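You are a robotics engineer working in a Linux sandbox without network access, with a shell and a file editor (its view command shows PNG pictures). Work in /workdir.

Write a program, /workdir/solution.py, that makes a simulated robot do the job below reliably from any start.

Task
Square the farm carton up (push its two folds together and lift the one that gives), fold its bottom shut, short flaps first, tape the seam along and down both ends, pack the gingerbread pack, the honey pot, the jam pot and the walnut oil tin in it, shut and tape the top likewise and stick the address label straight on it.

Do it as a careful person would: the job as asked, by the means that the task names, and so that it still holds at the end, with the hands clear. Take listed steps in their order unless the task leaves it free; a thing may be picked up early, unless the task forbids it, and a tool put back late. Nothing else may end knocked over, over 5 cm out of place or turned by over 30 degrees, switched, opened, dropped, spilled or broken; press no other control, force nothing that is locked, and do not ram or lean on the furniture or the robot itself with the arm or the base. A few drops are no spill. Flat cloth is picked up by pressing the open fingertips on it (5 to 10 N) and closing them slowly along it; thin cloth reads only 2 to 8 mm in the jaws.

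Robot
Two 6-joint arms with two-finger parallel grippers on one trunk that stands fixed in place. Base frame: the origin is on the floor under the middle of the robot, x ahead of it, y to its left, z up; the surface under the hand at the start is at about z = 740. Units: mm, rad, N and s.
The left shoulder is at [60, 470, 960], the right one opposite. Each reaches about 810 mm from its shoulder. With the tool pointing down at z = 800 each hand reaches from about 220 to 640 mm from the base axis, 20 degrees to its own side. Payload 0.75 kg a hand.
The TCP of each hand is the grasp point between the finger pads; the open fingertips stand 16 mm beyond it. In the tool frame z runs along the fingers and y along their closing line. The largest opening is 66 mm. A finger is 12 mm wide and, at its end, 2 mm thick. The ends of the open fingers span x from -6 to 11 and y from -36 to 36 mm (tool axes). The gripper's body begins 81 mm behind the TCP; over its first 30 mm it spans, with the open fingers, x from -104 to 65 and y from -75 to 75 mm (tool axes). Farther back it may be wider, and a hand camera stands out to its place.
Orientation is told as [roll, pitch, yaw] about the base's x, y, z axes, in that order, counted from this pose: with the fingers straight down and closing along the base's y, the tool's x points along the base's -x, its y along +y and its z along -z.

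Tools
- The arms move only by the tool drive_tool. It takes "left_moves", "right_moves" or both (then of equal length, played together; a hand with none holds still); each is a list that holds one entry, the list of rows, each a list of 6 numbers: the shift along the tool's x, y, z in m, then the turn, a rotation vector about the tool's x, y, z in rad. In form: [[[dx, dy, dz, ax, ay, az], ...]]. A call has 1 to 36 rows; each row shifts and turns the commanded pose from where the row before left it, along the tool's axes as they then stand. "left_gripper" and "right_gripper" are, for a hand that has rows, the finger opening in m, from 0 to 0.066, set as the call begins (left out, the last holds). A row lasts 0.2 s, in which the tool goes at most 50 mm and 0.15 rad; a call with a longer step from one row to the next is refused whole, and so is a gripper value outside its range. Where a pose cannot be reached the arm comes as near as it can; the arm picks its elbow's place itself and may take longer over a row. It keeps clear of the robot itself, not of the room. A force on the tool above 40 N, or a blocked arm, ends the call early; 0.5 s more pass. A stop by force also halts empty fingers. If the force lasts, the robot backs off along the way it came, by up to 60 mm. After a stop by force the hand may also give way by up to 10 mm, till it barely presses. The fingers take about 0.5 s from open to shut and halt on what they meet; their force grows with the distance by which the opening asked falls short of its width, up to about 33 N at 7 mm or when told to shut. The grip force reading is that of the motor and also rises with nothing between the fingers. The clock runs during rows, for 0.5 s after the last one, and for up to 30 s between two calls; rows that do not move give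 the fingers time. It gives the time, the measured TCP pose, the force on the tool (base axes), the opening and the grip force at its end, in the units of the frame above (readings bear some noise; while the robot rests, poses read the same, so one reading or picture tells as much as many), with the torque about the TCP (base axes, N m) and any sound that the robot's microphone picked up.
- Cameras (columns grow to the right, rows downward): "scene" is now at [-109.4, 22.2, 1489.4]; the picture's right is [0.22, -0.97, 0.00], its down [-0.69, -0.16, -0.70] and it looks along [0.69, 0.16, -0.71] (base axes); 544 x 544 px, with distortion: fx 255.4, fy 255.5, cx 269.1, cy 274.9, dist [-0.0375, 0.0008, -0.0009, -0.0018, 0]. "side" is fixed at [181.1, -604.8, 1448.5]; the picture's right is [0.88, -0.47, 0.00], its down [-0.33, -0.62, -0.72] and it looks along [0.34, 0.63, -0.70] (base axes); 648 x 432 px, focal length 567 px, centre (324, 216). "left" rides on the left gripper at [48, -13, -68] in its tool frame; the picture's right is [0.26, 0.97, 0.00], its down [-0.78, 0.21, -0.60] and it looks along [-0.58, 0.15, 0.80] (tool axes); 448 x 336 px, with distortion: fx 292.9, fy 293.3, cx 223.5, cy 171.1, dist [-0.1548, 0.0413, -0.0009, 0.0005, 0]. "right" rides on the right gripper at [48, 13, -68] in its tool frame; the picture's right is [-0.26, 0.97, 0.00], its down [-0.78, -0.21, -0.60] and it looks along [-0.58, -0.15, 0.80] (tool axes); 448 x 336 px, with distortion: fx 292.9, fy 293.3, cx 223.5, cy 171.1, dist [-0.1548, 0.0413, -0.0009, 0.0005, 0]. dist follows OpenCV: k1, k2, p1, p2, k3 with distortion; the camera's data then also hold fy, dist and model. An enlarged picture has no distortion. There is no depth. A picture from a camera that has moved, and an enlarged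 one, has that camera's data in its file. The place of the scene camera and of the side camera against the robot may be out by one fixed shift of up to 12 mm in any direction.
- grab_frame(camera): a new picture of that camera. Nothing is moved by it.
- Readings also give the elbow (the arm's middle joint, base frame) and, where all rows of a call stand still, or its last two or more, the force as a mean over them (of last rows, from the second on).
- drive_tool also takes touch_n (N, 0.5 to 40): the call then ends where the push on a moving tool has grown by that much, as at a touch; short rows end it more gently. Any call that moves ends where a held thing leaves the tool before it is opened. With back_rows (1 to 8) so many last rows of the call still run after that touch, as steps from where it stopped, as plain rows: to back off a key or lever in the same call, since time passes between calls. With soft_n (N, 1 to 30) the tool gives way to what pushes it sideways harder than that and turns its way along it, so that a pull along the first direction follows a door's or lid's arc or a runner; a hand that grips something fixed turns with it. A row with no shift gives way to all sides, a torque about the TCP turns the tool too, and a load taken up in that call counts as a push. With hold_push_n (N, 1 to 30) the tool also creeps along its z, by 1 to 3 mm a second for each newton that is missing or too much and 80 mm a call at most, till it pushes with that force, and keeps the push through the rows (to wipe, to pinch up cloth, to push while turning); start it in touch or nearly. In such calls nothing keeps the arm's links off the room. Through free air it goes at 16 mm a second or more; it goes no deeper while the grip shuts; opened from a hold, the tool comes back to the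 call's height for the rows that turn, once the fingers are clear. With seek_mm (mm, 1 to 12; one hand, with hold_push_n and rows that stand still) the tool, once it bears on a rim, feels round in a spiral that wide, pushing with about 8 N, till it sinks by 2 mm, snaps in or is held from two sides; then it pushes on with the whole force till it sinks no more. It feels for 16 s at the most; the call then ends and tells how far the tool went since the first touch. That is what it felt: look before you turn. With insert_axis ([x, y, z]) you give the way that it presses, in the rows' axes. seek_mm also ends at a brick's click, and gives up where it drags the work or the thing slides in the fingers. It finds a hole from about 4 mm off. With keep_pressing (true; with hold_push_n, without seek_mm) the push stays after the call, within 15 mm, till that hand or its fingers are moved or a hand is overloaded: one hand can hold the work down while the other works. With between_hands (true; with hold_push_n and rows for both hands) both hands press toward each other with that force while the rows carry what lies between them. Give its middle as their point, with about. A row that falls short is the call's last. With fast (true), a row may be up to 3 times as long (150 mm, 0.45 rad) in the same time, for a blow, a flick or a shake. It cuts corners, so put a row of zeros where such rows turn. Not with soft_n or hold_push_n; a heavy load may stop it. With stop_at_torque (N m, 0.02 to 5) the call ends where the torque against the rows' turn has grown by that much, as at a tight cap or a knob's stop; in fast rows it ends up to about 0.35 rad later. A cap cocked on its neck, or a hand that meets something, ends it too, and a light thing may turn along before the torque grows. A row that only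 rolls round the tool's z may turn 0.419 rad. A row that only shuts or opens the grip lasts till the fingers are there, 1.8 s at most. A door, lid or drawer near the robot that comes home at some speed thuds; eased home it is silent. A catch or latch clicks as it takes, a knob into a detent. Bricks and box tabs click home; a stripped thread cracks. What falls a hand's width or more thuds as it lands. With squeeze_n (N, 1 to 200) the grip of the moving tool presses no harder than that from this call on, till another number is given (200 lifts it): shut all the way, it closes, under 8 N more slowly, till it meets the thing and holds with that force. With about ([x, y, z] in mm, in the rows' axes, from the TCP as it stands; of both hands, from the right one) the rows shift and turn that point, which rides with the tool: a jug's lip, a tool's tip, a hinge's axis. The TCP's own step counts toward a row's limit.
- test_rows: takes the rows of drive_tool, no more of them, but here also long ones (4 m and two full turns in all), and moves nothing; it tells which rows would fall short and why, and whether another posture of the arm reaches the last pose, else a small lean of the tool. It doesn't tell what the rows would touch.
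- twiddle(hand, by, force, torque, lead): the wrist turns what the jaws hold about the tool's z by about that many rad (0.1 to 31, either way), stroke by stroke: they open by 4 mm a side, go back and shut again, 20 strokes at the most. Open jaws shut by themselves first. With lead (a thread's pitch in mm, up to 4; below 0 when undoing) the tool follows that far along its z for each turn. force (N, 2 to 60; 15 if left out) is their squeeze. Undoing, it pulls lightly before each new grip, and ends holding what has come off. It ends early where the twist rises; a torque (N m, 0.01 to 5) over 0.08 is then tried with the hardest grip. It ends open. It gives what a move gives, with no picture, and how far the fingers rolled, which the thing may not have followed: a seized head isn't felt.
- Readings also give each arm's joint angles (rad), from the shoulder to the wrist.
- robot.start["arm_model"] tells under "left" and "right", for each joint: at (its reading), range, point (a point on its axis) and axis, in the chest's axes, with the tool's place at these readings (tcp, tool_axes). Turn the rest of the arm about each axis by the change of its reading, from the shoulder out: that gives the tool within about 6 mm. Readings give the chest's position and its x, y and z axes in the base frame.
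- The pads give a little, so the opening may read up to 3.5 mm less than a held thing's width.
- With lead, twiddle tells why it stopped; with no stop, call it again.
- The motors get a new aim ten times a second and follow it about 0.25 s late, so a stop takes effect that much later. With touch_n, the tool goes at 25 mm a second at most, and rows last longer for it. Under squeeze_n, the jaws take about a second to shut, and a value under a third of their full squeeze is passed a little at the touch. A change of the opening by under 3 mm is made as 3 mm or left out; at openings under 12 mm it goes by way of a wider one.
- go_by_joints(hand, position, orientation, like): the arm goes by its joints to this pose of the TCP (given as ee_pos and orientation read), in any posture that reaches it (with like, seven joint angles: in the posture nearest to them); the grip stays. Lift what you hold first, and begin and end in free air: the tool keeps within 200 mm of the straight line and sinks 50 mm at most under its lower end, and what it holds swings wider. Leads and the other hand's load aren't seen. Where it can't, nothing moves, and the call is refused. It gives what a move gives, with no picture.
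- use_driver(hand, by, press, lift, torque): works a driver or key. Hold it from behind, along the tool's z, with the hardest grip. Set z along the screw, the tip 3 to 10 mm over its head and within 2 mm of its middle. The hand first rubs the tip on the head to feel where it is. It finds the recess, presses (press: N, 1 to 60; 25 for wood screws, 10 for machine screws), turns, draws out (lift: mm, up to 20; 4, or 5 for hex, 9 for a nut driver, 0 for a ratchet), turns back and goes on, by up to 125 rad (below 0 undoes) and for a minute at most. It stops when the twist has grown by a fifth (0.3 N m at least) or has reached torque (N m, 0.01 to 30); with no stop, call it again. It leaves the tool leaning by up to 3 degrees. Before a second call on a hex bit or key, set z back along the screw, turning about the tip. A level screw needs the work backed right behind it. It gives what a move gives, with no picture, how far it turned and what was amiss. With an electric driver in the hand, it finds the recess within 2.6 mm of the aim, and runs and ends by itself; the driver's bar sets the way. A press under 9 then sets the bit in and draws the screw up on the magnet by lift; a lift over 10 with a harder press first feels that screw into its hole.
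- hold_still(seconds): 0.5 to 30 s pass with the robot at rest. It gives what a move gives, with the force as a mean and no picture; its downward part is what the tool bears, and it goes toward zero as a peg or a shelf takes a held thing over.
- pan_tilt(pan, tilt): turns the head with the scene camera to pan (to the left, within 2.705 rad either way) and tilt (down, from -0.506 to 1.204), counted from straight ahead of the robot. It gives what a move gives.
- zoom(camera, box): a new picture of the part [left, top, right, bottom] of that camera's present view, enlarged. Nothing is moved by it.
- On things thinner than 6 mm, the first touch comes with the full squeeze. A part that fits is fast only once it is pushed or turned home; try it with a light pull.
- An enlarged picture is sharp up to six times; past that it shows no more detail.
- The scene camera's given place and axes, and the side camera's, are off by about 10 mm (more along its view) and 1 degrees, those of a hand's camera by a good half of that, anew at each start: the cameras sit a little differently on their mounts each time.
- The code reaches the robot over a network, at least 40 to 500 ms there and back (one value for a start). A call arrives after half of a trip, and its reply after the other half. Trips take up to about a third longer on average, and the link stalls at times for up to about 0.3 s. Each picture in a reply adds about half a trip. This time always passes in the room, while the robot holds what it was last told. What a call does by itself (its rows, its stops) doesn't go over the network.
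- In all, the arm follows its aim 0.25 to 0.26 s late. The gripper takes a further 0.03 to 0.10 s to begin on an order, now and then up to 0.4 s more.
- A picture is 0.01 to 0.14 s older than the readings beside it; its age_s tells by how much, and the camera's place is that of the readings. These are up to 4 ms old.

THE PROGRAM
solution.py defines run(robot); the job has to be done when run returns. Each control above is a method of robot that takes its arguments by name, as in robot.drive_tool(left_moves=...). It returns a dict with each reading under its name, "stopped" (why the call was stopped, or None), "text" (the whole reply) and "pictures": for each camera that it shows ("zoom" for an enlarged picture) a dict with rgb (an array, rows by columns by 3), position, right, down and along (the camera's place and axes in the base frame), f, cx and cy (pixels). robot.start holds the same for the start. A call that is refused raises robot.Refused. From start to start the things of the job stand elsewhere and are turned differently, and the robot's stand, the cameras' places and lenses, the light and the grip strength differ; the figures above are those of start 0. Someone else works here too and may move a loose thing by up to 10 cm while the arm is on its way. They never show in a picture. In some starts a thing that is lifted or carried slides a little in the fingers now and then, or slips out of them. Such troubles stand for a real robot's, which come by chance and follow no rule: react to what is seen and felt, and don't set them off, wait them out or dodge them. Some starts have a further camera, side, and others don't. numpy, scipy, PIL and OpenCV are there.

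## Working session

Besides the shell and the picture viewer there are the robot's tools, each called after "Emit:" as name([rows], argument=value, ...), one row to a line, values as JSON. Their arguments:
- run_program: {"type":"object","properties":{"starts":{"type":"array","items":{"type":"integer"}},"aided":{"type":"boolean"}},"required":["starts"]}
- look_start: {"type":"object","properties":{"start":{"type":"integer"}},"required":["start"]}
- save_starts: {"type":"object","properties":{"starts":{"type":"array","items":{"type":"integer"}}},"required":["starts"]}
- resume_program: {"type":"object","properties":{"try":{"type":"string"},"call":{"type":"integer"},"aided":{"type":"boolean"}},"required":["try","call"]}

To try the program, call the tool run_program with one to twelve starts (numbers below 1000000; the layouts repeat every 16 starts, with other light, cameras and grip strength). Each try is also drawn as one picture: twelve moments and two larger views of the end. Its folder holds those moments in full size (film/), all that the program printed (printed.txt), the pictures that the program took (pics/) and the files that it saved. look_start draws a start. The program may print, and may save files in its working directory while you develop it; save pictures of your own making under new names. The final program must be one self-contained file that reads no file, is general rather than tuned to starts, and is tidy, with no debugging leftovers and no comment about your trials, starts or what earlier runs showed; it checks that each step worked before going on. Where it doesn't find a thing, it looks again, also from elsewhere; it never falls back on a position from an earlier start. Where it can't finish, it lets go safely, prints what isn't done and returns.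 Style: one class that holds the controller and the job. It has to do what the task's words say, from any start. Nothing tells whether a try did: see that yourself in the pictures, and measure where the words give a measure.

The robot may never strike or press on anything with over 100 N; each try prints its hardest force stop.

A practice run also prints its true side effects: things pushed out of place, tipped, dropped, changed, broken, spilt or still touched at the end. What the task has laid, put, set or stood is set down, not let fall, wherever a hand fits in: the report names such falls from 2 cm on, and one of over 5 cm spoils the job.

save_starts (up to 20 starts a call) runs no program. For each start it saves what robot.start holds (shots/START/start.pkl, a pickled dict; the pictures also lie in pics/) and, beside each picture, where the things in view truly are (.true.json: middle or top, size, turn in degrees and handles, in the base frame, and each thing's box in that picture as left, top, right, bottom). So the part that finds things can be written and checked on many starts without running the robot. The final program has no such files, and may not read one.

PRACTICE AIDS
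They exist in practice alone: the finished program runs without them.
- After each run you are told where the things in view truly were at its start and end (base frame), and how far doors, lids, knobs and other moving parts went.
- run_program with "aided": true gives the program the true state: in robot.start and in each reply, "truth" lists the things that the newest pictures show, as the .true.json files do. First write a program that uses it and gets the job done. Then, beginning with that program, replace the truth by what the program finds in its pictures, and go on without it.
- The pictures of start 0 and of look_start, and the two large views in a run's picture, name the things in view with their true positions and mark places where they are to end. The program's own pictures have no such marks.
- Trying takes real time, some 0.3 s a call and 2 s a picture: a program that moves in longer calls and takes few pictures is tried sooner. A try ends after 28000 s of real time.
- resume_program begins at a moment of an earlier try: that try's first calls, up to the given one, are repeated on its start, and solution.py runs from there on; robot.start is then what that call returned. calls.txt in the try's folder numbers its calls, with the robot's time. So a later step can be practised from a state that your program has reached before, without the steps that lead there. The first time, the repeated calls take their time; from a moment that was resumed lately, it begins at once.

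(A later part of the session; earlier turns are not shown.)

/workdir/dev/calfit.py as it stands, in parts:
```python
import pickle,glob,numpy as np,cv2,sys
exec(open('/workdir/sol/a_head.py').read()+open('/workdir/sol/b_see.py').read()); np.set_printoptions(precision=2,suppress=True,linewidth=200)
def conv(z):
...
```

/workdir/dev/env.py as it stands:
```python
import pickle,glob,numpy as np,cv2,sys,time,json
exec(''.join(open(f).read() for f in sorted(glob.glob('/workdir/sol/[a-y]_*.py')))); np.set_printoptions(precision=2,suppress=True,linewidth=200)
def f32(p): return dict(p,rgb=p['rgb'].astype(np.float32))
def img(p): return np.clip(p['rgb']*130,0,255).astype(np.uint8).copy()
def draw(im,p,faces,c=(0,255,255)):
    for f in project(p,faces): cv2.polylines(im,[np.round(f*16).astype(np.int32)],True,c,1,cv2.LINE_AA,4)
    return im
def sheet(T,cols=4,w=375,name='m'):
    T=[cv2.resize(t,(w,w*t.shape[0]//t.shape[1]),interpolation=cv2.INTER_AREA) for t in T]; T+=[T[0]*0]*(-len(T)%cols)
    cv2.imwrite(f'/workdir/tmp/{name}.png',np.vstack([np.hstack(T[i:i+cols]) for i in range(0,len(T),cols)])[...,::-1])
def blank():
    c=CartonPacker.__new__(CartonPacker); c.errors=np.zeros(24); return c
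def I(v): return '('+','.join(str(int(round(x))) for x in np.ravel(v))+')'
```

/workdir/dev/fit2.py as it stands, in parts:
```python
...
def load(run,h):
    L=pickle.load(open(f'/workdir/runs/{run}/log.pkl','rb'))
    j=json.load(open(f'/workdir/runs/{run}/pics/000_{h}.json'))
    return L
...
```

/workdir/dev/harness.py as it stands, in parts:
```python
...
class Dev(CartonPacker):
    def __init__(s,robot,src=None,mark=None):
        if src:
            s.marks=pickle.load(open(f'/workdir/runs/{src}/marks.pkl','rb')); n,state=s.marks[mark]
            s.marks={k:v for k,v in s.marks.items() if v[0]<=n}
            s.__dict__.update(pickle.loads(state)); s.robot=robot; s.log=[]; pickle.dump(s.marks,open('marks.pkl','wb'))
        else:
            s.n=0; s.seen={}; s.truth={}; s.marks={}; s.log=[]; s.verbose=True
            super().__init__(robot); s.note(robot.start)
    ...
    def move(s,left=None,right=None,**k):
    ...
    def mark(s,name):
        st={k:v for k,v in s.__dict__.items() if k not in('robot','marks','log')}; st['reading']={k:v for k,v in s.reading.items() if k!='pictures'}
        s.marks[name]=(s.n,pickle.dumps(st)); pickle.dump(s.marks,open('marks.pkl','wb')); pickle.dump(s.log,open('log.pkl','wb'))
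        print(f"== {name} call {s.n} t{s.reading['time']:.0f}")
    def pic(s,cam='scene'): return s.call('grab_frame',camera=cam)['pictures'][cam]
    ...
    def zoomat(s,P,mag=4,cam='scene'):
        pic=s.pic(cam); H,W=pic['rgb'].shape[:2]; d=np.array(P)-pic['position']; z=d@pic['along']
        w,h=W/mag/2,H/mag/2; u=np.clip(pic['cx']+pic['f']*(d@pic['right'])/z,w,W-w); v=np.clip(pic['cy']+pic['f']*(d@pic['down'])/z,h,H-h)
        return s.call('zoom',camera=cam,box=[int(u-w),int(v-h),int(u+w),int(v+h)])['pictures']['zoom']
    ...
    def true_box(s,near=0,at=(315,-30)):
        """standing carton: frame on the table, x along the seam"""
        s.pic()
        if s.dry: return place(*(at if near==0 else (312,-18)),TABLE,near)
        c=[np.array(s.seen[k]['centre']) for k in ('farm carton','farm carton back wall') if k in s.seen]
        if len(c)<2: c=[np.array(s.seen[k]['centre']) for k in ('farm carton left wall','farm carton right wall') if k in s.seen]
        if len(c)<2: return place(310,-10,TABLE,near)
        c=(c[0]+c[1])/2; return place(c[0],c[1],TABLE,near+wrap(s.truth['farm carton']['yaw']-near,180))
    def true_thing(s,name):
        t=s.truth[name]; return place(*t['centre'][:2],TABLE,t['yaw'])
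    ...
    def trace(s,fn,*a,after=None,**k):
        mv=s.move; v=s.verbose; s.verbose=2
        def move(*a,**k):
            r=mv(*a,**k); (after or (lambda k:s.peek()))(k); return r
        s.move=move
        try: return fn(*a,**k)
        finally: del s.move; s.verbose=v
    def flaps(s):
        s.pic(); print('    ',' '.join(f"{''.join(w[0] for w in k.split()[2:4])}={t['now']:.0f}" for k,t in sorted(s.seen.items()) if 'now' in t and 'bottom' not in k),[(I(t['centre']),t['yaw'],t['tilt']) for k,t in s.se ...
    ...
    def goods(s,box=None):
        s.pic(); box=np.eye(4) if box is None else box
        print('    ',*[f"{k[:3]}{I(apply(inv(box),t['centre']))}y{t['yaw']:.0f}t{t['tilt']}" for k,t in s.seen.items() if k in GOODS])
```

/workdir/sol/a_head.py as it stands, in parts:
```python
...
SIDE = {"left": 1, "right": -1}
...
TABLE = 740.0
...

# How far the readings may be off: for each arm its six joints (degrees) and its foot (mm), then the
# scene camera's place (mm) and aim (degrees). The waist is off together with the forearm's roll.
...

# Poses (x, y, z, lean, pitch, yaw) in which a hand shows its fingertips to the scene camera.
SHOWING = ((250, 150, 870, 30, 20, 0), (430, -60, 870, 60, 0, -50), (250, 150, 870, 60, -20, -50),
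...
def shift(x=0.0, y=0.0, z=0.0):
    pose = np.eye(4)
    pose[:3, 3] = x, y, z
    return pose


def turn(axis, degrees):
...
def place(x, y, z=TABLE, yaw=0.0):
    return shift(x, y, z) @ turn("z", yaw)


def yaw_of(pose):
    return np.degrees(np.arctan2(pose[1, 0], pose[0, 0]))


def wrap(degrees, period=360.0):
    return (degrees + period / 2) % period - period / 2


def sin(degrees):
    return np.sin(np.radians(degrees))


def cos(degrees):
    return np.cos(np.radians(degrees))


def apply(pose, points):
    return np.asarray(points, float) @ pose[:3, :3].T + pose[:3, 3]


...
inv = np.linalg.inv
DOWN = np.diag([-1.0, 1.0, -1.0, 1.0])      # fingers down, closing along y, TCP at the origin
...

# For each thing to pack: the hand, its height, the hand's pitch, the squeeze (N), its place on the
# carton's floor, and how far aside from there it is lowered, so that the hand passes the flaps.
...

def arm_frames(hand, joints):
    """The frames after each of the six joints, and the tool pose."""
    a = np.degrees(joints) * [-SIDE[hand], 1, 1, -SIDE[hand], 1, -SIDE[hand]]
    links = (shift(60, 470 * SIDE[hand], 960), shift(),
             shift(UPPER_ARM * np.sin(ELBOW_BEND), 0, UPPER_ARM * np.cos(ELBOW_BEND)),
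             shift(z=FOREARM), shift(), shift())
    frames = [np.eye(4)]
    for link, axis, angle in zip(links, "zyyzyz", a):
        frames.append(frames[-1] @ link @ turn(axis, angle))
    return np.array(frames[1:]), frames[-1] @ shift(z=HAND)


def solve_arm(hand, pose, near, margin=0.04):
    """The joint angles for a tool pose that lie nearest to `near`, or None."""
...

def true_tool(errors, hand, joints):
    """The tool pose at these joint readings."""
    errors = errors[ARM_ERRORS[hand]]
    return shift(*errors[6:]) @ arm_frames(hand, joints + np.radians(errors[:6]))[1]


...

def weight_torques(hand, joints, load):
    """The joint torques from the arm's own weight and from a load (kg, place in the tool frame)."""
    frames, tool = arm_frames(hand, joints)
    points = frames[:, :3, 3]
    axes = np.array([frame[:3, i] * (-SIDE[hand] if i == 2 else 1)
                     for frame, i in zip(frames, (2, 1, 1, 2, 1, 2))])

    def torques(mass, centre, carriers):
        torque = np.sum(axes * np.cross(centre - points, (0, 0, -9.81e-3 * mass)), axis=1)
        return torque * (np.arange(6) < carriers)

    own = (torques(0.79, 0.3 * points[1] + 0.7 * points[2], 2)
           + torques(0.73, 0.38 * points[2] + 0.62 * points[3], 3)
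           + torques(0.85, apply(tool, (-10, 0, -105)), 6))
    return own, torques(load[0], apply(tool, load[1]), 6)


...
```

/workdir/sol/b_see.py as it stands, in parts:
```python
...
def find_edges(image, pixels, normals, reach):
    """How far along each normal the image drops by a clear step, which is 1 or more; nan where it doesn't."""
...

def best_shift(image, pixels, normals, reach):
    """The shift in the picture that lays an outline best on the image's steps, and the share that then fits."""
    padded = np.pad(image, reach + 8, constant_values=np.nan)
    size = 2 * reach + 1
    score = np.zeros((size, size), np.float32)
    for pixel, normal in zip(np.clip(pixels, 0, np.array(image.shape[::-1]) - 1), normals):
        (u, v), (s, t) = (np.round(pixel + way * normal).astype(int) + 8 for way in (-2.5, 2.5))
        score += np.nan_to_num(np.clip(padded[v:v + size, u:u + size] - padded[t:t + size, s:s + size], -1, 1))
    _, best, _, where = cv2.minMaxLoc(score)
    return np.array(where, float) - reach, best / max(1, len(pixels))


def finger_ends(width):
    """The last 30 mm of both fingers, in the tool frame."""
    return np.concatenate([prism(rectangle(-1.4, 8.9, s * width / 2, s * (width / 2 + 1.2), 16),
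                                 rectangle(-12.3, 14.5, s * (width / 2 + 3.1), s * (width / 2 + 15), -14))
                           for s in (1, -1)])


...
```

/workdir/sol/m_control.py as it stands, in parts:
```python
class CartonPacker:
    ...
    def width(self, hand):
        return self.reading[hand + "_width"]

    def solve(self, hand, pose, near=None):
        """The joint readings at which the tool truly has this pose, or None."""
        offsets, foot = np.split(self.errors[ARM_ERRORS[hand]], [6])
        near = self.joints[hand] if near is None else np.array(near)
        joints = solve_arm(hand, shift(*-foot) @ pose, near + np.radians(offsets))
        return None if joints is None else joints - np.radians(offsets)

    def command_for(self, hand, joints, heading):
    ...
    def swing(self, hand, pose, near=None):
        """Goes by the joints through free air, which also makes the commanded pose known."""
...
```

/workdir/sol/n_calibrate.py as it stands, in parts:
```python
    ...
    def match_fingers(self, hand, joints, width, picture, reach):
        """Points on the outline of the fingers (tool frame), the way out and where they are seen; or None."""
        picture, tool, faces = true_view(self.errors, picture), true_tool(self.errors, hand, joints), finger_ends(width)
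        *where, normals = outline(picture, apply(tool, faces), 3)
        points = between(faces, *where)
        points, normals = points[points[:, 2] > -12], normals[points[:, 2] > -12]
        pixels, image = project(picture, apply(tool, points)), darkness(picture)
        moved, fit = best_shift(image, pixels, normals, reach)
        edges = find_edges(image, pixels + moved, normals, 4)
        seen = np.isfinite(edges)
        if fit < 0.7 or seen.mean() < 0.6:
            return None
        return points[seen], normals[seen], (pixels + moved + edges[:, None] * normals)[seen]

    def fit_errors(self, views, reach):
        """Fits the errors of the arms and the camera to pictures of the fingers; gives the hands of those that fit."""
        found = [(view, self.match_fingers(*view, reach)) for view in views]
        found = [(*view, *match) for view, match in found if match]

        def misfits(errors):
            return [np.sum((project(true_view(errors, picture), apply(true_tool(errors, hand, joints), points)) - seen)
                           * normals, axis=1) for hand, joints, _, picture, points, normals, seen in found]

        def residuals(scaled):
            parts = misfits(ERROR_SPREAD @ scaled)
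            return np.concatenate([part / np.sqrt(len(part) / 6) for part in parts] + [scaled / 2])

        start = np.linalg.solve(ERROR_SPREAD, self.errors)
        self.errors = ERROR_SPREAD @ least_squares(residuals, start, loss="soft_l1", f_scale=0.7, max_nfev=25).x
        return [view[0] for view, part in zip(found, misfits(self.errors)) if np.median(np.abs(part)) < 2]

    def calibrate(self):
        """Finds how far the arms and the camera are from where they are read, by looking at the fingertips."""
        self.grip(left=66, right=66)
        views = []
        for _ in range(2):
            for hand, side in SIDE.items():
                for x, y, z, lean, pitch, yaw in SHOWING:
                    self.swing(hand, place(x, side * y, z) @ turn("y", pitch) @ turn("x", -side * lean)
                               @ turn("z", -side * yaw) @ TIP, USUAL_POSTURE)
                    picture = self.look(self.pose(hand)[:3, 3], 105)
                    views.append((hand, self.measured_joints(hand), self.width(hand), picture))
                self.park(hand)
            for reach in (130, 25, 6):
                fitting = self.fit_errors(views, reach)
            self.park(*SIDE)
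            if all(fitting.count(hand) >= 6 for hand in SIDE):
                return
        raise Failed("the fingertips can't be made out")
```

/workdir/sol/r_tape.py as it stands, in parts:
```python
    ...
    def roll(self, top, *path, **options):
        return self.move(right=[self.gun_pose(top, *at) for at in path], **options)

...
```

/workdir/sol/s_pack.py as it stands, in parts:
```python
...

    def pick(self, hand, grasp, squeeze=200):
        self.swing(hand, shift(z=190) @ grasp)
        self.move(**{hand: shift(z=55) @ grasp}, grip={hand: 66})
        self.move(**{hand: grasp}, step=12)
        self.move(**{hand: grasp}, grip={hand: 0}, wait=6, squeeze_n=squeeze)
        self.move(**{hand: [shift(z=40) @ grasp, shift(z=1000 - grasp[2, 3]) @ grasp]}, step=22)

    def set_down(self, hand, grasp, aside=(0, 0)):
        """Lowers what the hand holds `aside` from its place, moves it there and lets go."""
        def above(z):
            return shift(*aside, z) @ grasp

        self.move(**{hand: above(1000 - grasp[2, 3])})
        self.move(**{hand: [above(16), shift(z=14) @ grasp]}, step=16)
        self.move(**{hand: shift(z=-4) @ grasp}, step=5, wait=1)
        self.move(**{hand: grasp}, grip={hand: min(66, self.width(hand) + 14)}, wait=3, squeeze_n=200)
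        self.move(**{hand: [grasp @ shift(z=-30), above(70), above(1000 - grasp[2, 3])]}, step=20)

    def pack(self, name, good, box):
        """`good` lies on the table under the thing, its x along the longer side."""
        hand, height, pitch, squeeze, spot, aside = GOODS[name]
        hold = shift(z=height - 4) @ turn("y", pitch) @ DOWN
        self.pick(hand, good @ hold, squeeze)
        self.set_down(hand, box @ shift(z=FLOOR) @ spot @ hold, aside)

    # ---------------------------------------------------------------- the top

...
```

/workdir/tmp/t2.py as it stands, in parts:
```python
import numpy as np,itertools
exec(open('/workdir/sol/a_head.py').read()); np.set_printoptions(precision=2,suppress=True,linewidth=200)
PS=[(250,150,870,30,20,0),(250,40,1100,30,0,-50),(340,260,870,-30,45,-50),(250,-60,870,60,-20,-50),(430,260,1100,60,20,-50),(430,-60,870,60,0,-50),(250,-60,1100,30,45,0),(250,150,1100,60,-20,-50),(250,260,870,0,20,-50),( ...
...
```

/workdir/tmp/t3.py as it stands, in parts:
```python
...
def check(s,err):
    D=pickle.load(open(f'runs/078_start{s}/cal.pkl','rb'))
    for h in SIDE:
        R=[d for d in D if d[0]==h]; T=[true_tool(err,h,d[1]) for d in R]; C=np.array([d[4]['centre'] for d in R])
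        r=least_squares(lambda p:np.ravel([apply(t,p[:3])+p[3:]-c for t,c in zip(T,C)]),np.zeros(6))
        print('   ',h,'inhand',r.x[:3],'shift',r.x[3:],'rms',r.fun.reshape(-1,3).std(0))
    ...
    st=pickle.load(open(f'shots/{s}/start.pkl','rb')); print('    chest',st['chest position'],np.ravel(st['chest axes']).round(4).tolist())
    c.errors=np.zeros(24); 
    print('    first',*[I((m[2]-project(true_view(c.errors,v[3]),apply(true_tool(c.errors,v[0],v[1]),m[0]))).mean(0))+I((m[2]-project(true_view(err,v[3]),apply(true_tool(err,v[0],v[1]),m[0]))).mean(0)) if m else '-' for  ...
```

```bash
cd /workdir && python3 - <<'E'
p='sol/a_head.py'; s=open(p).read()
i=s.index('# How far the readings'); j=s.index('# Poses (x, y, z, lean')
s=s[:i]+'''# How far the readings may be off: for each arm its six joints (degrees), its foot's place (mm) and tilt,
# then the scene camera's place and aim. The waist is off together with the forearm's roll.
ERROR_SPREAD = np.diag([0.25, 0.4, 0.4, 4, 1.2, 2.5, 3.5, 3.5, 1, 0.35, 0.35] * 2 + [10, 10, 15, 0.8, 0.8, 0.8])
ERROR_SPREAD[[0, 11], [3, 14]] = -1.28
ARM_ERRORS, CAMERA_ERRORS = {"left": slice(0, 11), "right": slice(11, 22)}, slice(22, 28)

'''+s[j:]
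i=s.index('def true_tool'); j=s.index('def weight_torques')
s=s[:i]+'''def arm_errors(errors, hand):
    """The offsets of the joints, and how the whole arm is displaced."""
    errors, shoulder = errors[ARM_ERRORS[hand]], shift(60, 470 * SIDE[hand], 960)
    tilt = shoulder @ turn("x", errors[9]) @ turn("y", errors[10]) @ shift(*-shoulder[:3, 3])
    return np.radians(errors[:6]), shift(*errors[6:9]) @ tilt


def true_tool(errors, hand, joints):
    """The tool pose at these joint readings."""
    offsets, foot = arm_errors(errors, hand)
    return foot @ arm_frames(hand, joints + offsets)[1]


def true_view(errors, picture):
    """A picture of the scene camera with the pose that it was truly taken from."""
    moved, turned = np.split(errors[CAMERA_ERRORS], 2)
    pose = shift(*(picture["position"] + moved))
    axes = np.column_stack([picture["right"], picture["down"], picture["along"]])
    pose[:3, :3] = cv2.Rodrigues(np.radians(turned))[0] @ axes
    return dict(picture, pose=pose)


'''+s[j:]
open(p,'w').write(s)
p='sol/m_control.py'; s=open(p).read()
s=s.replace('''        offsets, foot = np.split(self.errors[ARM_ERRORS[hand]], [6])
        near = self.joints[hand] if near is None else np.array(near)
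        joints = solve_arm(hand, shift(*-foot) @ pose, near + np.radians(offsets))
        return None if joints is None else joints - np.radians(offsets)
''','''        offsets, foot = arm_errors(self.errors, hand)
        joints = solve_arm(hand, inv(foot) @ pose, offsets + (self.joints[hand] if near is None else near))
        return None if joints is None else joints - offsets
''')
open(p,'w').write(s)
p='sol/b_see.py'; s=open(p).read()
i=s.index('def best_shift'); j=s.index('def finger_ends')
s=s[:i]+'''def shift_scores(image, pixels, normals, reach):
    """For each shift of an outline in the picture, up to `reach`, the share of it that lies on clear steps."""
    padded = np.pad(image, reach + 8, constant_values=np.nan)
    size = 2 * reach + 1
    score = np.zeros((size, size), np.float32)
    for pixel, normal in zip(np.clip(pixels, 0, np.array(image.shape[::-1]) - 1), normals):
        (u, v), (s, t) = (np.round(pixel + way * normal).astype(int) + 8 for way in (-2.5, 2.5))
        score += np.nan_to_num(np.clip(padded[v:v + size, u:u + size] - padded[t:t + size, s:s + size], -1, 1))
    return score / max(1, len(pixels))


'''+s[j:]
open(p,'w').write(s)
p='sol/n_calibrate.py'; s=open(p).read()
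s=s.replace('''        moved, fit = best_shift(image, pixels, normals, reach)
        edges = find_edges(image, pixels + moved, normals, 4)
        seen = np.isfinite(edges)
        if fit < 0.7 or seen.mean() < 0.6:
            return None
        return points[seen], normals[seen], (pixels + moved + edges[:, None] * normals)[seen]
''','''        fingers, play = (points[:, 1] > 0, points[:, 1] < 0), np.ones((1 + reach // 6,) * 2)
        scores = [shift_scores(image, pixels[finger], normals[finger], reach) for finger in fingers]
        together = sum(cv2.dilate(score, play) for score in scores)
        near = cv2.dilate(np.uint8(together == together.max()), play)
        for finger, score in zip(fingers, scores):
            pixels[finger] += np.subtract(cv2.minMaxLoc(score, near)[3], reach)
        edges = find_edges(image, pixels, normals, 4)
        seen = np.isfinite(edges)
        if together.max() < 1.3 or seen.mean() < 0.6:
            return None
        return points[seen], normals[seen], (pixels + edges[:, None] * normals)[seen]
''').replace("for reach in (130, 25, 6):","for reach in (150, 30, 6):").replace("max_nfev=25","max_nfev=12")
open(p,'w').write(s)
E
sed -i 's/np.zeros(24)/np.zeros(len(ERROR_SPREAD))/' dev/env.py
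cat > tmp/t4.py <<'E'
exec(open('/workdir/tmp/t3.py').read().split('if __name__')[0])
for s in (5,9,15):
    grey,err,views=pickle.load(open(f'runs/080_start{s}/cal.pkl','rb')); views=[(*v[:3],f32(v[3])) for v in views]
    c=blank(); t=time.time()
    for reach in (150,30,6): r=c.fit_errors(views,reach); print(r.count('left'),r.count('right'),end='; ')
    print(round(time.time()-t,1),'\n',c.errors[:11],'\n',c.errors[11:22],c.errors[22:]); check(s,c.errors)
E
python3 tmp/t4.py
```

```text
10 10; 10 10; 10 10; 4.9 
 [-1.03 -0.58  0.32  3.47 -1.59 -1.06 -1.06 -0.59  0.24 -0.07  0.17] 
 [ 1.94 -0.06 -0.32 -5.81 -0.2  -1.    0.06  0.34 -0.19 -0.52 -0.28] [  9.66   2.05 -14.05   0.13   0.09  -0.55]
    left inhand [ 5.27  0.2  21.59] shift [-2.91  2.75 -1.4 ] rms [0.38 0.67 0.62]
    right inhand [ 1.39  0.03 14.  ] shift [-2.    2.96 -1.7 ] rms [0.64 0.47 0.68]
9 10; 9 10; 9 10; 4.5 
 [-0.84  0.15 -0.05  2.68  1.21  3.37  1.55  2.    0.14 -0.48  0.23] 
 [-1.17 -0.14  0.42  4.12 -0.61 -3.29 -0.98 -4.02 -0.14  0.11 -0.07] [-4.39 15.08  0.27  0.32 -0.55  0.11]
    left inhand [-3.17  0.21 20.02] shift [2.29 0.44 0.98] rms [0.31 0.35 0.58]
    right inhand [-1.03 -0.2  16.77] shift [2.05 0.23 0.9 ] rms [0.46 0.57 0.68]
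10 10; 9 10; 9 10; 4.7 
 [ 0.03 -0.04 -0.   -0.15  0.79 -1.45  1.73  2.2   0.    0.08 -0.2 ] 
 [-0.96 -0.32 -0.04  3.32 -0.67  5.3  -3.74 -0.84  0.07 -0.01  0.04] [ 17.51 -13.27 -30.29  -0.6    0.34   0.63]
    left inhand [ 1.01  0.04 19.77] shift [ 1.05 -2.27 -0.93] rms [0.55 0.48 0.97]
    right inhand [-2.1  -0.18 18.37] shift [ 1.16 -1.95 -1.01] rms [1.32 1.19 2.58]
```

```bash
cd /workdir
cat > dev/packopt.py <<'E'
exec(open('/workdir/dev/env.py').read())
from scipy.optimize import minimize
def hand_pts(w):
    P=[]
    for z in (16,8,0,-10,-20,-30,-40,-50,-58,-66,-73):
        d=min(16-z,74)
        P+=[(x,s*(w/2+y),z) for s in (1,-1) for x in (-1.4-d*.36,3,8.9+d*.26) for y in (0,1.2+d*.43)]
    P+=[(x,y,z) for x in (-20,20) for y in (-77,77) for z in (-75,-103)]
    P+=[(x,y,z) for x in (38,66) for y in (-30,30) for z in (-62,-92)]
    P+=[(x,s*y,z) for s in (1,-1) for x,y,z in ((-102,24,-95),(-115,24,-122),(-60,42,-95),(-72,24,-142),(30,30,-140),(-30,30,-200),(30,30,-200))]
    return np.array(P,float)
def box_margin(P):  # z above table
    x,y,z=np.abs(P[:,0]),np.abs(P[:,1]),P[:,2]
    mx=np.maximum(np.maximum(108-x,z-193),y-80)
    my=np.maximum(np.maximum(78-y,(z-113)*sin(50)-(y-78)*cos(50)),z-166)
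    return np.minimum(mx,my)
SZ={'g':(60,24,42,0),'t':(24,15,69,0),'h':(0,0,58,26),'j':(0,0,58,26)}
def ring(k):
    a,b,h,r=SZ[k]
    if r: return np.array([(r*cos(t),r*sin(t),0) for t in range(0,360,15)])
    return np.array([(a*u,b*v,0) for u in np.linspace(-1,1,13) for v in (-1,1)]+[(a*u,b*v,0) for u in (-1,1) for v in (-.5,0,.5)])
def dist(k,pose,P):
    a,b,h,r=SZ[k]; L=apply(inv(pose),P); d=np.abs(L[:,:2])-(a,b)
    return np.maximum(np.linalg.norm(np.maximum(d,0),axis=1)+np.minimum(d.max(1),0)-r,(L[:,2]-h)*1.5)
def margins(v,order,tinside):
    out={}; done=[]
    for k,(x,y,yaw,pitch) in zip(order,v.reshape(4,4)):
        a,b,h,r=SZ[k]; T=place(x,y,8,yaw); O=T@turn('z',90*(k=='t' and tinside))
        w={'g':48,'t':48 if tinside else 30}.get(k,52)+10
        H=apply(T@shift(z=h-2)@turn('y',pitch)@DOWN,hand_pts(w)); R=apply(O,ring(k))
        out[k+'box']=box_margin(H).min(); out[k+'wall']=min(108-np.abs(R[:,0]).max(),78-np.abs(R[:,1]).max()); out[k+'p']=(32-abs(pitch))*3
        for k2,O2 in done: out[k+k2]=min(dist(k2,O2,H).min(),dist(k2,O2,R).min())
        done.append((k,O))
        if k=='t': # short flaps pressed 20deg past level must clear the tin
            ax=np.abs(R[:,0]); out['flap']=np.maximum(34-ax,107-(110-ax)*.36-77).min()+6
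    return out
if __name__=='__main__':
    rng=np.random.default_rng(int(sys.argv[1])); res=[]; t=time.time()
    while time.time()-t<240:
        order=['ghjt','gthj','hjgt'][rng.choice(3,p=[.8,.1,.1])]; ts=rng.random()<.5
        v=np.c_[rng.uniform(-70,70,4),rng.uniform(-40,40,4),rng.uniform(-180,180,4),rng.uniform(-20,20,4)].ravel()
        r=minimize(lambda u:-u[-1],np.r_[v,-30],jac=lambda u:-np.eye(17)[-1],method='SLSQP',constraints={'type':'ineq','fun':lambda u:np.array(list(margins(u[:-1],order,ts).values()))-u[-1]},options={'maxiter':45})
        res.append((min(margins(r.x[:-1],order,ts).values()),order,ts,r.x[:-1]))
    res.sort(key=lambda r:-r[0]); print(len(res))
    for m,o,ts,v in res[:6]: print(round(m,1),o,ts,*[I(r) for r in v.reshape(4,4)])
E
export OMP_NUM_THREADS=1; python3 dev/packopt.py 1 > tmp/o1 & python3 dev/packopt.py 2 > tmp/o2; wait; cat tmp/o1 tmp/o2
```

```text
245
5.6 ghjt True (17,7,81,-10) (-37,30,125,-13) (-44,-27,49,17) (62,-11,177,22)
4.6 ghjt False (24,-11,-86,-15) (77,5,5,-30) (-31,-15,-44,-4) (-42,42,-52,23)
3.8 ghjt False (-36,10,44,0) (57,-15,174,18) (1,-30,-36,-30) (60,43,-133,28)
3.5 ghjt True (40,16,-152,20) (-45,-17,-170,-24) (33,-48,108,19) (-39,38,-59,17)
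3.4 ghjt False (38,-17,-25,-27) (-27,-47,85,14) (28,47,84,-19) (-64,5,164,-21)
2.1 ghjt True (44,9,54,-16) (-70,24,-25,31) (-17,14,-51,-2) (-36,-30,-128,-8)
252
6.1 ghjt True (-23,3,66,0) (30,-16,-56,-7) (55,36,50,-30) (77,-27,-28,-30)
5.8 ghjt True (-14,10,83,-8) (40,-3,-134,9) (-71,10,-10,30) (80,25,21,-30)
4.1 ghjt False (-36,11,-22,14) (52,-13,-7,-26) (-61,-37,-133,-31) (76,41,36,-31)
3.2 ghjt True (24,11,-57,6) (-34,1,-123,-6) (-3,-49,-103,-16) (-60,-35,45,26)
3.2 ghjt True (43,-9,-54,-15) (-43,30,136,-21) (-55,-29,45,20) (-11,-22,-172,-7)
2.3 ghjt True (21,14,-95,5) (-80,-20,-167,-28) (70,-27,150,31) (-34,-56,-101,-31)
```

```bash
cd /workdir && cat > tmp/t5.py <<'E'
exec(open('/workdir/dev/packopt.py').read().split('if __name__')[0])
def go(order,ts,g,v0,fixyaw=True):
    v0=np.array(v0,float)
    def mg(u):
        v=np.r_[g,u.reshape(3,4).ravel()]
        if fixyaw: v[6::4]=v0[:,2]
        return {k:x for k,x in margins(v,order,ts).items() if k not in('gbox','gwall','gp')}
    r=minimize(lambda u:-u[-1],np.r_[v0.ravel(),-30],jac=lambda u:-np.eye(13)[-1],method='SLSQP',constraints={'type':'ineq','fun':lambda u:np.array(list(mg(u[:-1]).values()))-u[-1]},options={'maxiter':150})
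    m=mg(r.x[:-1]); print(order,ts,round(min(m.values()),1),*[I(x) for x in r.x[:-1].reshape(3,4)],{k:round(float(x)) for k,x in m.items() if x<18})
G=(76,0,90,0)
for ts in (False,True):
  for y in (90,-90):
    go('ghjt',ts,G,[(10,33,y,0),(10,-33,y,0),(-65,0,0,20)])
    go('ghjt',ts,G,[(10,33,y,0),(10,-33,y,0),(-65,0,180,-20)])
    go('ghjt',ts,G,[(-60,0,0,20),(10,-33,y,0),(0,33,-y,0)])
    go('ghjt',ts,G,[(-60,0,180,-20),(10,-33,y,0),(0,33,y,0)])
E
OMP_NUM_THREADS=1 python3 tmp/t5.py
```

```text
ghjt False 8.3 (10,28,90,-3) (10,-33,90,7) (-62,0,0,25) {'hbox': 8, 'hg': 8, 'jbox': 8, 'jg': 8, 'jh': 8, 'tbox': 12, 'flap': 10}
ghjt False 8.3 (10,28,90,-3) (10,-33,90,7) (-65,0,180,-26) {'hbox': 8, 'hg': 8, 'jbox': 8, 'jg': 8, 'jh': 8, 'tbox': 12, 'flap': 11}
ghjt False 9.0 (-63,-1,0,23) (11,-14,90,0) (0,45,-90,8) {'hbox': 9, 'jbox': 9, 'jg': 9, 'jh': 9, 'tbox': 9, 'twall': 9, 'tj': 9}
ghjt False 8.2 (-49,0,180,-26) (12,-34,90,8) (3,35,90,-1) {'hbox': 8, 'jbox': 8, 'jg': 8, 'jh': 8, 'tbox': 8, 'th': 10}
ghjt False 8.3 (10,33,-90,7) (10,-28,-90,-3) (-62,0,0,25) {'hbox': 8, 'hg': 8, 'jbox': 8, 'jg': 8, 'jh': 8, 'tbox': 12, 'flap': 10}
ghjt False 8.3 (10,33,-90,7) (10,-28,-90,-3) (-65,0,180,-26) {'hbox': 8, 'hg': 8, 'jbox': 8, 'jg': 8, 'jh': 8, 'tbox': 12, 'flap': 11}
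ghjt False 9.0 (-63,1,0,24) (11,-17,-90,0) (-1,43,90,-4) {'hbox': 9, 'jbox': 9, 'jg': 9, 'jh': 9, 'tbox': 10, 'twall': 11, 'tj': 10}
ghjt False 7.7 (-51,0,180,-26) (12,-36,-90,-5) (0,32,-90,3) {'hbox': 8, 'hp': 17, 'jbox': 8, 'jwall': 16, 'jg': 8, 'jh': 8, 'tbox': 11, 'th': 11}
ghjt True 8.3 (10,28,90,-3) (10,-33,90,7) (-62,0,0,25) {'hbox': 8, 'hg': 8, 'jbox': 8, 'jg': 8, 'jh': 8, 'tbox': 12, 'flap': 13}
ghjt True 8.3 (10,28,90,-3) (10,-33,90,7) (-65,0,180,-26) {'hbox': 8, 'hg': 8, 'jbox': 8, 'jg': 8, 'jh': 8, 'tbox': 12, 'flap': 14}
ghjt True 9.0 (-62,2,0,23) (11,-13,90,0) (0,37,-90,4) {'hbox': 9, 'jbox': 9, 'jg': 9, 'jh': 9, 'tbox': 9, 'th': 13, 'tj': 9, 'flap': 16}
ghjt True 8.2 (-49,0,180,-26) (12,-34,90,8) (6,38,90,-3) {'hbox': 8, 'jbox': 8, 'jg': 8, 'jh': 8, 'tbox': 10, 'tg': 15, 'th': 9, 'flap': 10}
ghjt True 8.3 (10,33,-90,7) (10,-28,-90,-3) (-62,0,0,25) {'hbox': 8, 'hg': 8, 'jbox': 8, 'jg': 8, 'jh': 8, 'tbox': 12, 'flap': 13}
ghjt True 8.3 (10,33,-90,7) (10,-28,-90,-3) (-65,0,180,-26) {'hbox': 8, 'hg': 8, 'jbox': 8, 'jg': 8, 'jh': 8, 'tbox': 12, 'flap': 14}
ghjt True 9.0 (-63,1,0,23) (11,-17,-90,0) (1,33,90,-1) {'hbox': 9, 'jbox': 9, 'jg': 9, 'jh': 9, 'tbox': 9, 'th': 11, 'tj': 9, 'flap': 15}
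ghjt True 7.7 (-51,0,180,-26) (12,-36,-90,-5) (2,33,-90,3) {'hbox': 8, 'hp': 17, 'jbox': 8, 'jwall': 16, 'jg': 8, 'jh': 8, 'tbox': 10, 'th': 9, 'flap': 14}
```

```bash
cd /workdir
python3 - <<'E'
p='/workdir/sol/a_head.py'; s=open(p).read()
i=s.index('# For each thing to pack'); j=s.index('def arm_frames')
s=s[:i]+'''# The things to pack, in their order: the hand, the size, the squeeze (N), the hand's pitch and the place on the
# carton's floor. The hand is too wide to reach the far end upright, so the pack is set there on its near edge.
FLOOR = 8.0
GOODS = {
    "gingerbread pack": ("left", (120, 48, 42), 5, 0, shift(40, -6) @ turn("y", -20) @ shift(24) @ turn("z", 90)),
    "honey pot": ("right", (52, 52, 58), 200, 0, shift(2, 30) @ turn("z", -90)),
    "jam pot": ("right", (52, 52, 58), 200, 0, shift(2, -32) @ turn("z", -90)),
    "walnut oil tin": ("left", (48, 30, 69), 200, 25, shift(-64)),
}


'''+s[j:]
open(p,'w').write(s)
p='/workdir/sol/s_pack.py'; s=open(p).read()
i=s.index('    def pick('); j=s.index('    # ---------------------------------------------------------------- the top')
s=s[:i]+'''    def pick(self, hand, grasp, squeeze=200):
        self.swing(hand, shift(z=150) @ grasp)
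        self.move(**{hand: shift(z=55) @ grasp}, grip={hand: 66})
        self.move(**{hand: grasp}, step=12)
        self.move(**{hand: grasp}, grip={hand: 0}, wait=6, squeeze_n=squeeze)
        self.move(**{hand: [shift(z=40) @ grasp, shift(z=150) @ grasp]}, step=22)

    def set_down(self, hand, grasp):
        above = shift(z=1005 - grasp[2, 3]) @ grasp
        self.move(**{hand: [shift(z=1005 - self.aim[hand][2, 3]) @ self.aim[hand], above]})
        self.move(**{hand: shift(z=14) @ grasp}, step=16)
        self.move(**{hand: shift(z=-3) @ grasp}, step=5, wait=1)
        self.move(**{hand: grasp}, grip={hand: min(66, self.width(hand) + 12)}, wait=3, squeeze_n=200)
        self.move(**{hand: [grasp @ shift(z=-26), shift(z=1005 - grasp[2, 3]) @ grasp @ shift(z=-26)]}, step=20)

    def pack(self, name, good, box):
        """`good` lies on the table under the thing, its x along the longer side."""
        hand, size, squeeze, pitch, spot = GOODS[name]
        hold = shift(z=size[2] - 2) @ turn("y", pitch) @ DOWN @ shift(-2)
        self.pick(hand, good @ hold, squeeze)
        self.set_down(hand, box @ shift(z=FLOOR) @ spot @ hold)

'''+s[j:]
open(p,'w').write(s)
p='/workdir/dev/harness.py'; s=open(p).read()
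s=s.replace("s.__dict__.update(pickle.loads(state));","s.errors=np.zeros(len(ERROR_SPREAD)); s.grey=np.float32([135,130,120]); s.__dict__.update(pickle.loads(state));")
open(p,'w').write(s)
E
grep -n "Dev(robot" -A14 runs/076_start12/*.py 2>/dev/null | tail -30; ls runs/076_start12; python3 - <<'E'
import pickle
m=pickle.load(open('/workdir/runs/075_start12/marks.pkl','rb')); st=pickle.loads(m['splayed'][1])
for k,t in st['truth'].items():
    if 'flap' not in k: print(k,t['centre'],t.get('yaw'))
E
```

```text
730:    d=Dev(robot,'075_start12','splayed')
731-    for h,s in SIDE.items(): d.swing(h,place(300,s*300,1050)@DOWN)
732-    for name in GOODS:
733-        box=d.true_box(); g=d.true_thing(name); h=GOODS[name][0]
734-        g=place(*g[:2,3],TABLE,{'honey pot':0,'jam pot':-110}[name] if 'pot' in name else wrap(yaw_of(g),180))
735-        d.trace(d.pack,name,g,box,after=lambda k:d.pic('side') if k.get('step')==5 else 0)
736-        d.swing(h,place(300,SIDE[h]*300,1050)@DOWN); d.goods(d.true_box()); d.flaps(); d.mark(name[:3])
737-    d.zoomat((315,-30,800))
738-    d.trace(d.shut_top,d.true_box()@shift(z=113),after=lambda k:d.flaps()); d.mark('topshut'); d.pic('side')
calls.txt
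film
film.png
log.pkl
marks.pkl
pics
printed.txt
solution.py
farm carton [310.0, -108.0, 797.0] 178.0
gingerbread pack [360.0, 322.0, 761.0] -69.0Traceback (most recent call last):
  File "<stdin>", line 4, in <module>
KeyError: 'centre'
```

```bash
cd /workdir && sed -i -e 's/200, 0, shift(2, 30) @/200, 8, shift(2, 30) @/' -e 's/200, 0, shift(2, -32) @/200, -4, shift(2, -30) @/' -e 's/shift(40, -6) @/shift(40, -3) @/' sol/a_head.py && dev/b 12 <<'E'
def run(robot):
    d=Dev(robot,'075_start12','splayed')
    for h,s in SIDE.items(): d.swing(h,place(300,s*300,1050)@DOWN)
    for name in GOODS:
        box=d.true_box(); g=d.true_thing(name); h=GOODS[name][0]
        g=place(*g[:2,3],TABLE,{'honey pot':-60,'jam pot':-90}[name] if 'pot' in name else wrap(yaw_of(g)-(90 if 'gin' in name else 0),180)+(90 if 'gin' in name else 0))
        d.trace(d.pack,name,g,box,after=lambda k:d.zoomat((330,-30,850),2.2,'side') if k.get('step')==5 else 0)
        d.swing(h,place(300,SIDE[h]*300,1050)@DOWN); d.goods(d.true_box()); d.flaps(); d.mark(name[:3])
    d.zoomat((315,-30,800))
    d.trace(d.shut_top,d.true_box()@shift(z=113),after=lambda k:d.flaps()); d.mark('topshut'); d.pic('side')
E
```

```text
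DRY FAIL Failed("the left hand can't reach [ 355.  -31. 1029.]") ["run:d.trace(d.pack,name,g,box,after=lambda k:d.zoomat((330,-30,850),2.2,'s", 'trace:try: return fn(*a,**k)', 'pack:self.set_down(hand, box @ shift(z=FLOOR) @ spot @ hold)']
resume 075_start12 192
```

```bash
cd /workdir && python3 - <<'E'
p='/workdir/sol/s_pack.py'; s=open(p).read()
i=s.index('    def set_down('); j=s.index('    def pack(')
s=s[:i]+'''    def set_inside(self, hand, grasp):
        """Brings what the hand holds in over the long flap on its side, sets it down and leaves the same way."""
        above = shift(z=985 - grasp[2, 3]) @ grasp
        beside = shift(y=SIDE[hand] * 230 - above[1, 3]) @ above
        self.move(**{hand: [shift(z=985 - self.aim[hand][2, 3]) @ self.aim[hand], beside, above]})
        self.move(**{hand: shift(z=14) @ grasp}, step=16)
        self.move(**{hand: shift(z=-3) @ grasp}, step=5, wait=1)
        self.move(**{hand: grasp}, grip={hand: min(66, self.width(hand) + 12)}, wait=3, squeeze_n=200)
        self.move(**{hand: [pose @ shift(z=-26) for pose in (grasp, shift(z=-30) @ above, beside)]}, step=20)

'''+s[j:].replace('self.set_down(','self.set_inside(')
open(p,'w').write(s)
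E
dev/b 12 -r
```

```text
DRY FAIL Failed("the left hand can't reach [253. -30. 985.]") ["run:d.trace(d.pack,name,g,box,after=lambda k:d.zoomat((330,-30,850),2.2,'s", 'trace:try: return fn(*a,**k)', 'pack:self.set_inside(hand, box @ shift(z=FLOOR) @ spot @ hold)']
resume 075_start12 192
```

```bash
cd /workdir && python3 - <<'E'
p='/workdir/sol/s_pack.py'; s=open(p).read()
i=s.index('    def set_inside('); j=s.index('    def pack(')
s=s[:i]+'''    def set_inside(self, hand, grasp):
        """Brings what the hand holds in over the long flap on its side, sets it down and leaves the same way."""
        side, (x, y, z) = SIDE[hand], grasp[:3, 3]
        beside, above = (shift(x, across, 985) @ turn("x", -side * 14) @ shift(-x, -y, -z) @ grasp
                         for across in (side * 230, y + side * 15))
        self.move(**{hand: [shift(z=985 - self.aim[hand][2, 3]) @ self.aim[hand], beside, above]})
        self.move(**{hand: [shift(z=105) @ grasp, shift(z=14) @ grasp]}, step=16)
        self.move(**{hand: shift(z=-3) @ grasp}, step=5, wait=1)
        self.move(**{hand: grasp}, grip={hand: min(66, self.width(hand) + 12)}, wait=3, squeeze_n=200)
        clear = grasp @ shift(z=-26)
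        self.move(**{hand: [clear, shift(z=70) @ clear, above, beside]}, step=20)

'''+s[j:]
open(p,'w').write(s)
E
dev/b 12 -r
```

```text
dry ok
resume 075_start12 192
```

Emit:
resume_program(try="075_start12", call=192, aided=true)

```text
start 12: the program ran to its end; ended at 543 s after 115 calls; force stops 0; side effects: fp carton back top is still touched; fp carton front top is still touched; picture: runs/081_start12/film.png
truly, at the start (base frame, mm): farm carton middle [400.0, -40.0, 742.0], turned -90.0 degrees; gingerbread pack middle [360.0, 322.0, 761.0], turned -69.0 degrees; farm carton inside top [350.0, -40.0, 823.0], turned -90.0 degrees; honey pot middle [310.0, -380.0, 769.0], turned -90.0 degrees; jam pot middle [384.0, -382.0, 769.0], turned -62.0 degrees; walnut oil tin middle [252.0, 181.0, 774.0], turned 102.0 degrees; address label middle [498.0, 200.0, 815.0], turned -90.0 degrees; label feeder middle [531.0, 200.0, 777.0], turned -90.0 degrees; farm carton left wall middle [400.0, -10.0, 748.0], turned to 2.0 degrees (shut 90.0, open 0.0); farm carton left bottom flap middle [308.0, -10.0, 748.0], turned to 0.0 degrees (shut 90.0, open 0.0); farm carton left top flap middle [492.0, -10.0, 748.0], turned to 0.0 degrees (shut 90.0, open 0.0); farm carton front bottom flap middle [304.0, -40.0, 742.0], turned to 0.0 degrees (shut 90.0, open 0.0); farm carton front top flap middle [496.0, -40.0, 742.0], turned to 0.0 degrees (shut 90.0, open 0.0); farm carton back bottom flap middle [304.0, -200.0, 751.0], turned to 0.0 degrees (shut 90.0, open 0.0); farm carton back wall middle [400.0, -200.0, 751.0], turned to 178.0 degrees (shut 90.0, open 0.0); farm carton back top flap middle [496.0, -200.0, 751.0], turned to 0.0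 degrees (shut 90.0, open 0.0)
truly, at the end (base frame, mm): farm carton middle [320.0, -128.0, 797.0], turned -178.0 degrees; gingerbread pack middle [378.0, -51.0, 768.0], turned -89.0 degrees; farm carton inside top [317.0, -47.0, 748.0], turned -178.0 degrees; honey pot middle [315.0, -18.0, 772.0], turned -118.0 degrees; jam pot middle [318.0, -76.0, 772.0], turned -59.0 degrees; address label middle [498.0, 200.0, 815.0], turned -90.0 degrees; farm carton right top flap middle [242.0, -48.0, 849.0], turned to 90.0 degrees (shut 90.0, open 0.0); farm carton right wall middle [202.0, -51.0, 797.0], turned to 87.7 degrees (shut 90.0, open 0.0); farm carton back top flap middle [309.0, -6.0, 853.0], turned to 89.7 degrees (shut 90.0, open 0.0); farm carton front top flap middle [318.0, -88.0, 853.0], turned to 90.3 degrees (shut 90.0, open 0.0); farm carton back wall middle [307.0, 35.0, 797.0], turned to 92.3 degrees (shut 90.0, open 0.0); farm carton left top flap middle [385.0, -46.0, 849.0], turned to 90.0 degrees (shut 90.0, open 0.0); farm carton back bottom flap middle [309.0, -6.0, 742.0], turned to 90.0 degrees (shut 90.0, open 0.0); farm carton front bottom flap middle [318.0, -88.0, 742.0], turned to 90.0 degrees (shut 90.0, open 0.0); farm carton left bottom flap middle [385.0, -46.0, 745.0], turned to 89.7 degrees (shut 90.0, open 0.0); farm carton left wall middle [425.0, -42.0, 797.0], turned to 87.7 degrees (shut 90.0, open 0.0)
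truly, parts that move: farm carton left wall turns from 90 (shut) to 0 (open) degrees: 2 at the start, 2 to 87.7 on the way, 87.7 at the end; farm carton left bottom flap turns from 90 (shut) to 0 (open) degrees: 0 at the start, 0 to 89.8 on the way, 89.7 at the end; farm carton left top flap turns from 90 (shut) to 0 (open) degrees: 0 at the start, 0 to 115.7 on the way, 90 at the end; farm carton front bottom flap turns from 90 (shut) to 0 (open) degrees: 0 at the start, 0 to 90.1 on the way, 90 at the end; farm carton front top flap turns from 90 (shut) to 0 (open) degrees: 0 at the start, -51.3 to 90.3 on the way, 90.3 at the end; farm carton back bottom flap turns from 90 (shut) to 0 (open) degrees: 0 at the start, 0 to 90.1 on the way, 90 at the end; farm carton back wall turns from 90 (shut) to 0 (open) degrees: 178 at the start, 92.3 to 178 on the way, 92.3 at the end; farm carton back top flap turns from 90 (shut) to 0 (open) degrees: 0 at the start, -73.2 to 90.3 on the way, 89.7 at the end
)]
#270 l p(242,-13,851) e(4,0,5) r(0,-1,0) F(2,-3,6) w0.0
#270 r p(343,-75,842) e(1,1,4) r(1,-1,0) F(2,1,7) w43.8
     bt=-52 bw=92 ft=-51 lt=113 lw=88 rt=99 rw=88 [('(319,-119,797)', -180.0, 90)]
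#272 r p(321,-75,838) e(0,1,2) r(0,0,0) F(6,9,-1) w43.5
     bt=-52 bw=92 ft=-51 lt=105 lw=88 rt=100 rw=88 [('(319,-119,797)', -180.0, 90)]
#274 r p(314,-78,833) e(-2,-1,-3) r(0,0,0) F(7,8,-7) w61.0
     bt=-52 bw=92 ft=-51 lt=115 lw=88 rt=105 rw=88 [('(311,-123,799)', 178.0, 90)]
#276 l p(162,-14,971) e(-2,0,-1) r(0,1,0) F(1,1,-5) w0.0
     bw=92 ft=-51 lt=116 lw=88 rt=105 rw=88 [('(311,-123,799)', 178.0, 90)]
#278 l p(237,165,965) e(0,0,0) r(0,0,0) F(7,-7,1) w0.0
     bw=92 ft=-51 lt=116 lw=88 rt=105 rw=88 [('(310,-123,800)', 178.0, 90)]
#280 l p(238,111,884) e(0,0,-1) r(0,0,0) F(-4,7,3) w0.0
     bt=-51 bw=92 ft=-51 lt=115 lw=88 rt=105 [('(310,-123,800)', 178.0, 90)]
#282 l p(242,17,910) e(2,3,0) r(0,0,0) F(-4,15,5) w0.0
     bt=43 bw=92 ft=-51 lt=114 lw=88 rt=104 [('(313,-125,798)', 179.0, 90)]
#284 r p(313,-78,842) e(-2,-2,1) r(0,0,0) F(0,-1,-4) w0.0
     bt=40 bw=92 ft=-51 lt=84 lw=88 rt=88 [('(319,-127,797)', -178.0, 90)]
#286 r p(317,-92,971) e(1,0,0) r(0,0,0) F(0,0,-5) w0.0
     bt=39 bw=92 ft=-51 lt=83 lw=88 rt=88 rw=88 [('(319,-128,797)', -178.0, 90)]
#288 l p(243,-5,871) e(2,-5,19) r(-2,-1,0) F(0,7,20) w0.0
     bt=90 bw=92 ft=-51 lt=90 rt=90 rw=88 [('(320,-128,797)', -178.0, 90)]
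#291 r p(287,-186,884) e(0,0,0) r(0,0,0) F(-4,-6,3) w0.0
     bt=90 bw=92 ft=-42 lt=90 rt=90 rw=88 [('(320,-128,797)', -178.0, 90)]
#293 r p(287,-79,869) e(2,4,11) r(1,-1,0) F(0,-2,17) w0.0
     bt=90 bw=92 ft=90 lt=90 rt=90 rw=88 [('(320,-128,797)', -178.0, 90)]
#295 l p(230,-8,872) e(1,-4,9) r(-1,0,0) F(-2,7,6) w0.0
     bt=90 bw=92 ft=90 lt=90 rt=90 rw=88 [('(320,-128,797)', -178.0, 90)]
#297 l p(228,-15,875) e(0,-2,9) r(-1,0,0) F(-4,16,11) w19.5
     bt=90 bw=92 ft=90 lt=90 rt=90 rw=88 [('(319,-128,797)', -178.0, 90)]
#299 l p(227,-23,879) e(-1,-1,9) r(0,0,0) F(-3,12,11) w39.1
     bt=90 bw=92 ft=90 lt=90 rt=90 rw=88 [('(319,-128,797)', -178.0, 90)]
#301 l p(226,-31,882) e(0,-1,9) r(-1,0,0) F(-4,17,11) w56.6
     bt=90 bw=92 ft=90 lt=90 rt=90 rw=88 [('(320,-128,797)', -178.0, 90)]
#303 l p(226,-40,870) e(-2,-2,11) r(-1,0,-1) F(-5,20,13) w55.4
     bt=90 bw=92 ft=90 lt=90 rt=90 rw=88 [('(320,-128,797)', -178.0, 90)]
#305 r p(285,-184,956) e(0,-1,-2) r(0,0,0) F(6,5,-2) w0.0
     bt=90 bw=92 ft=90 lt=90 rt=90 rw=88 [('(320,-128,797)', -178.0, 90)]
== topshut call 306 t542
```

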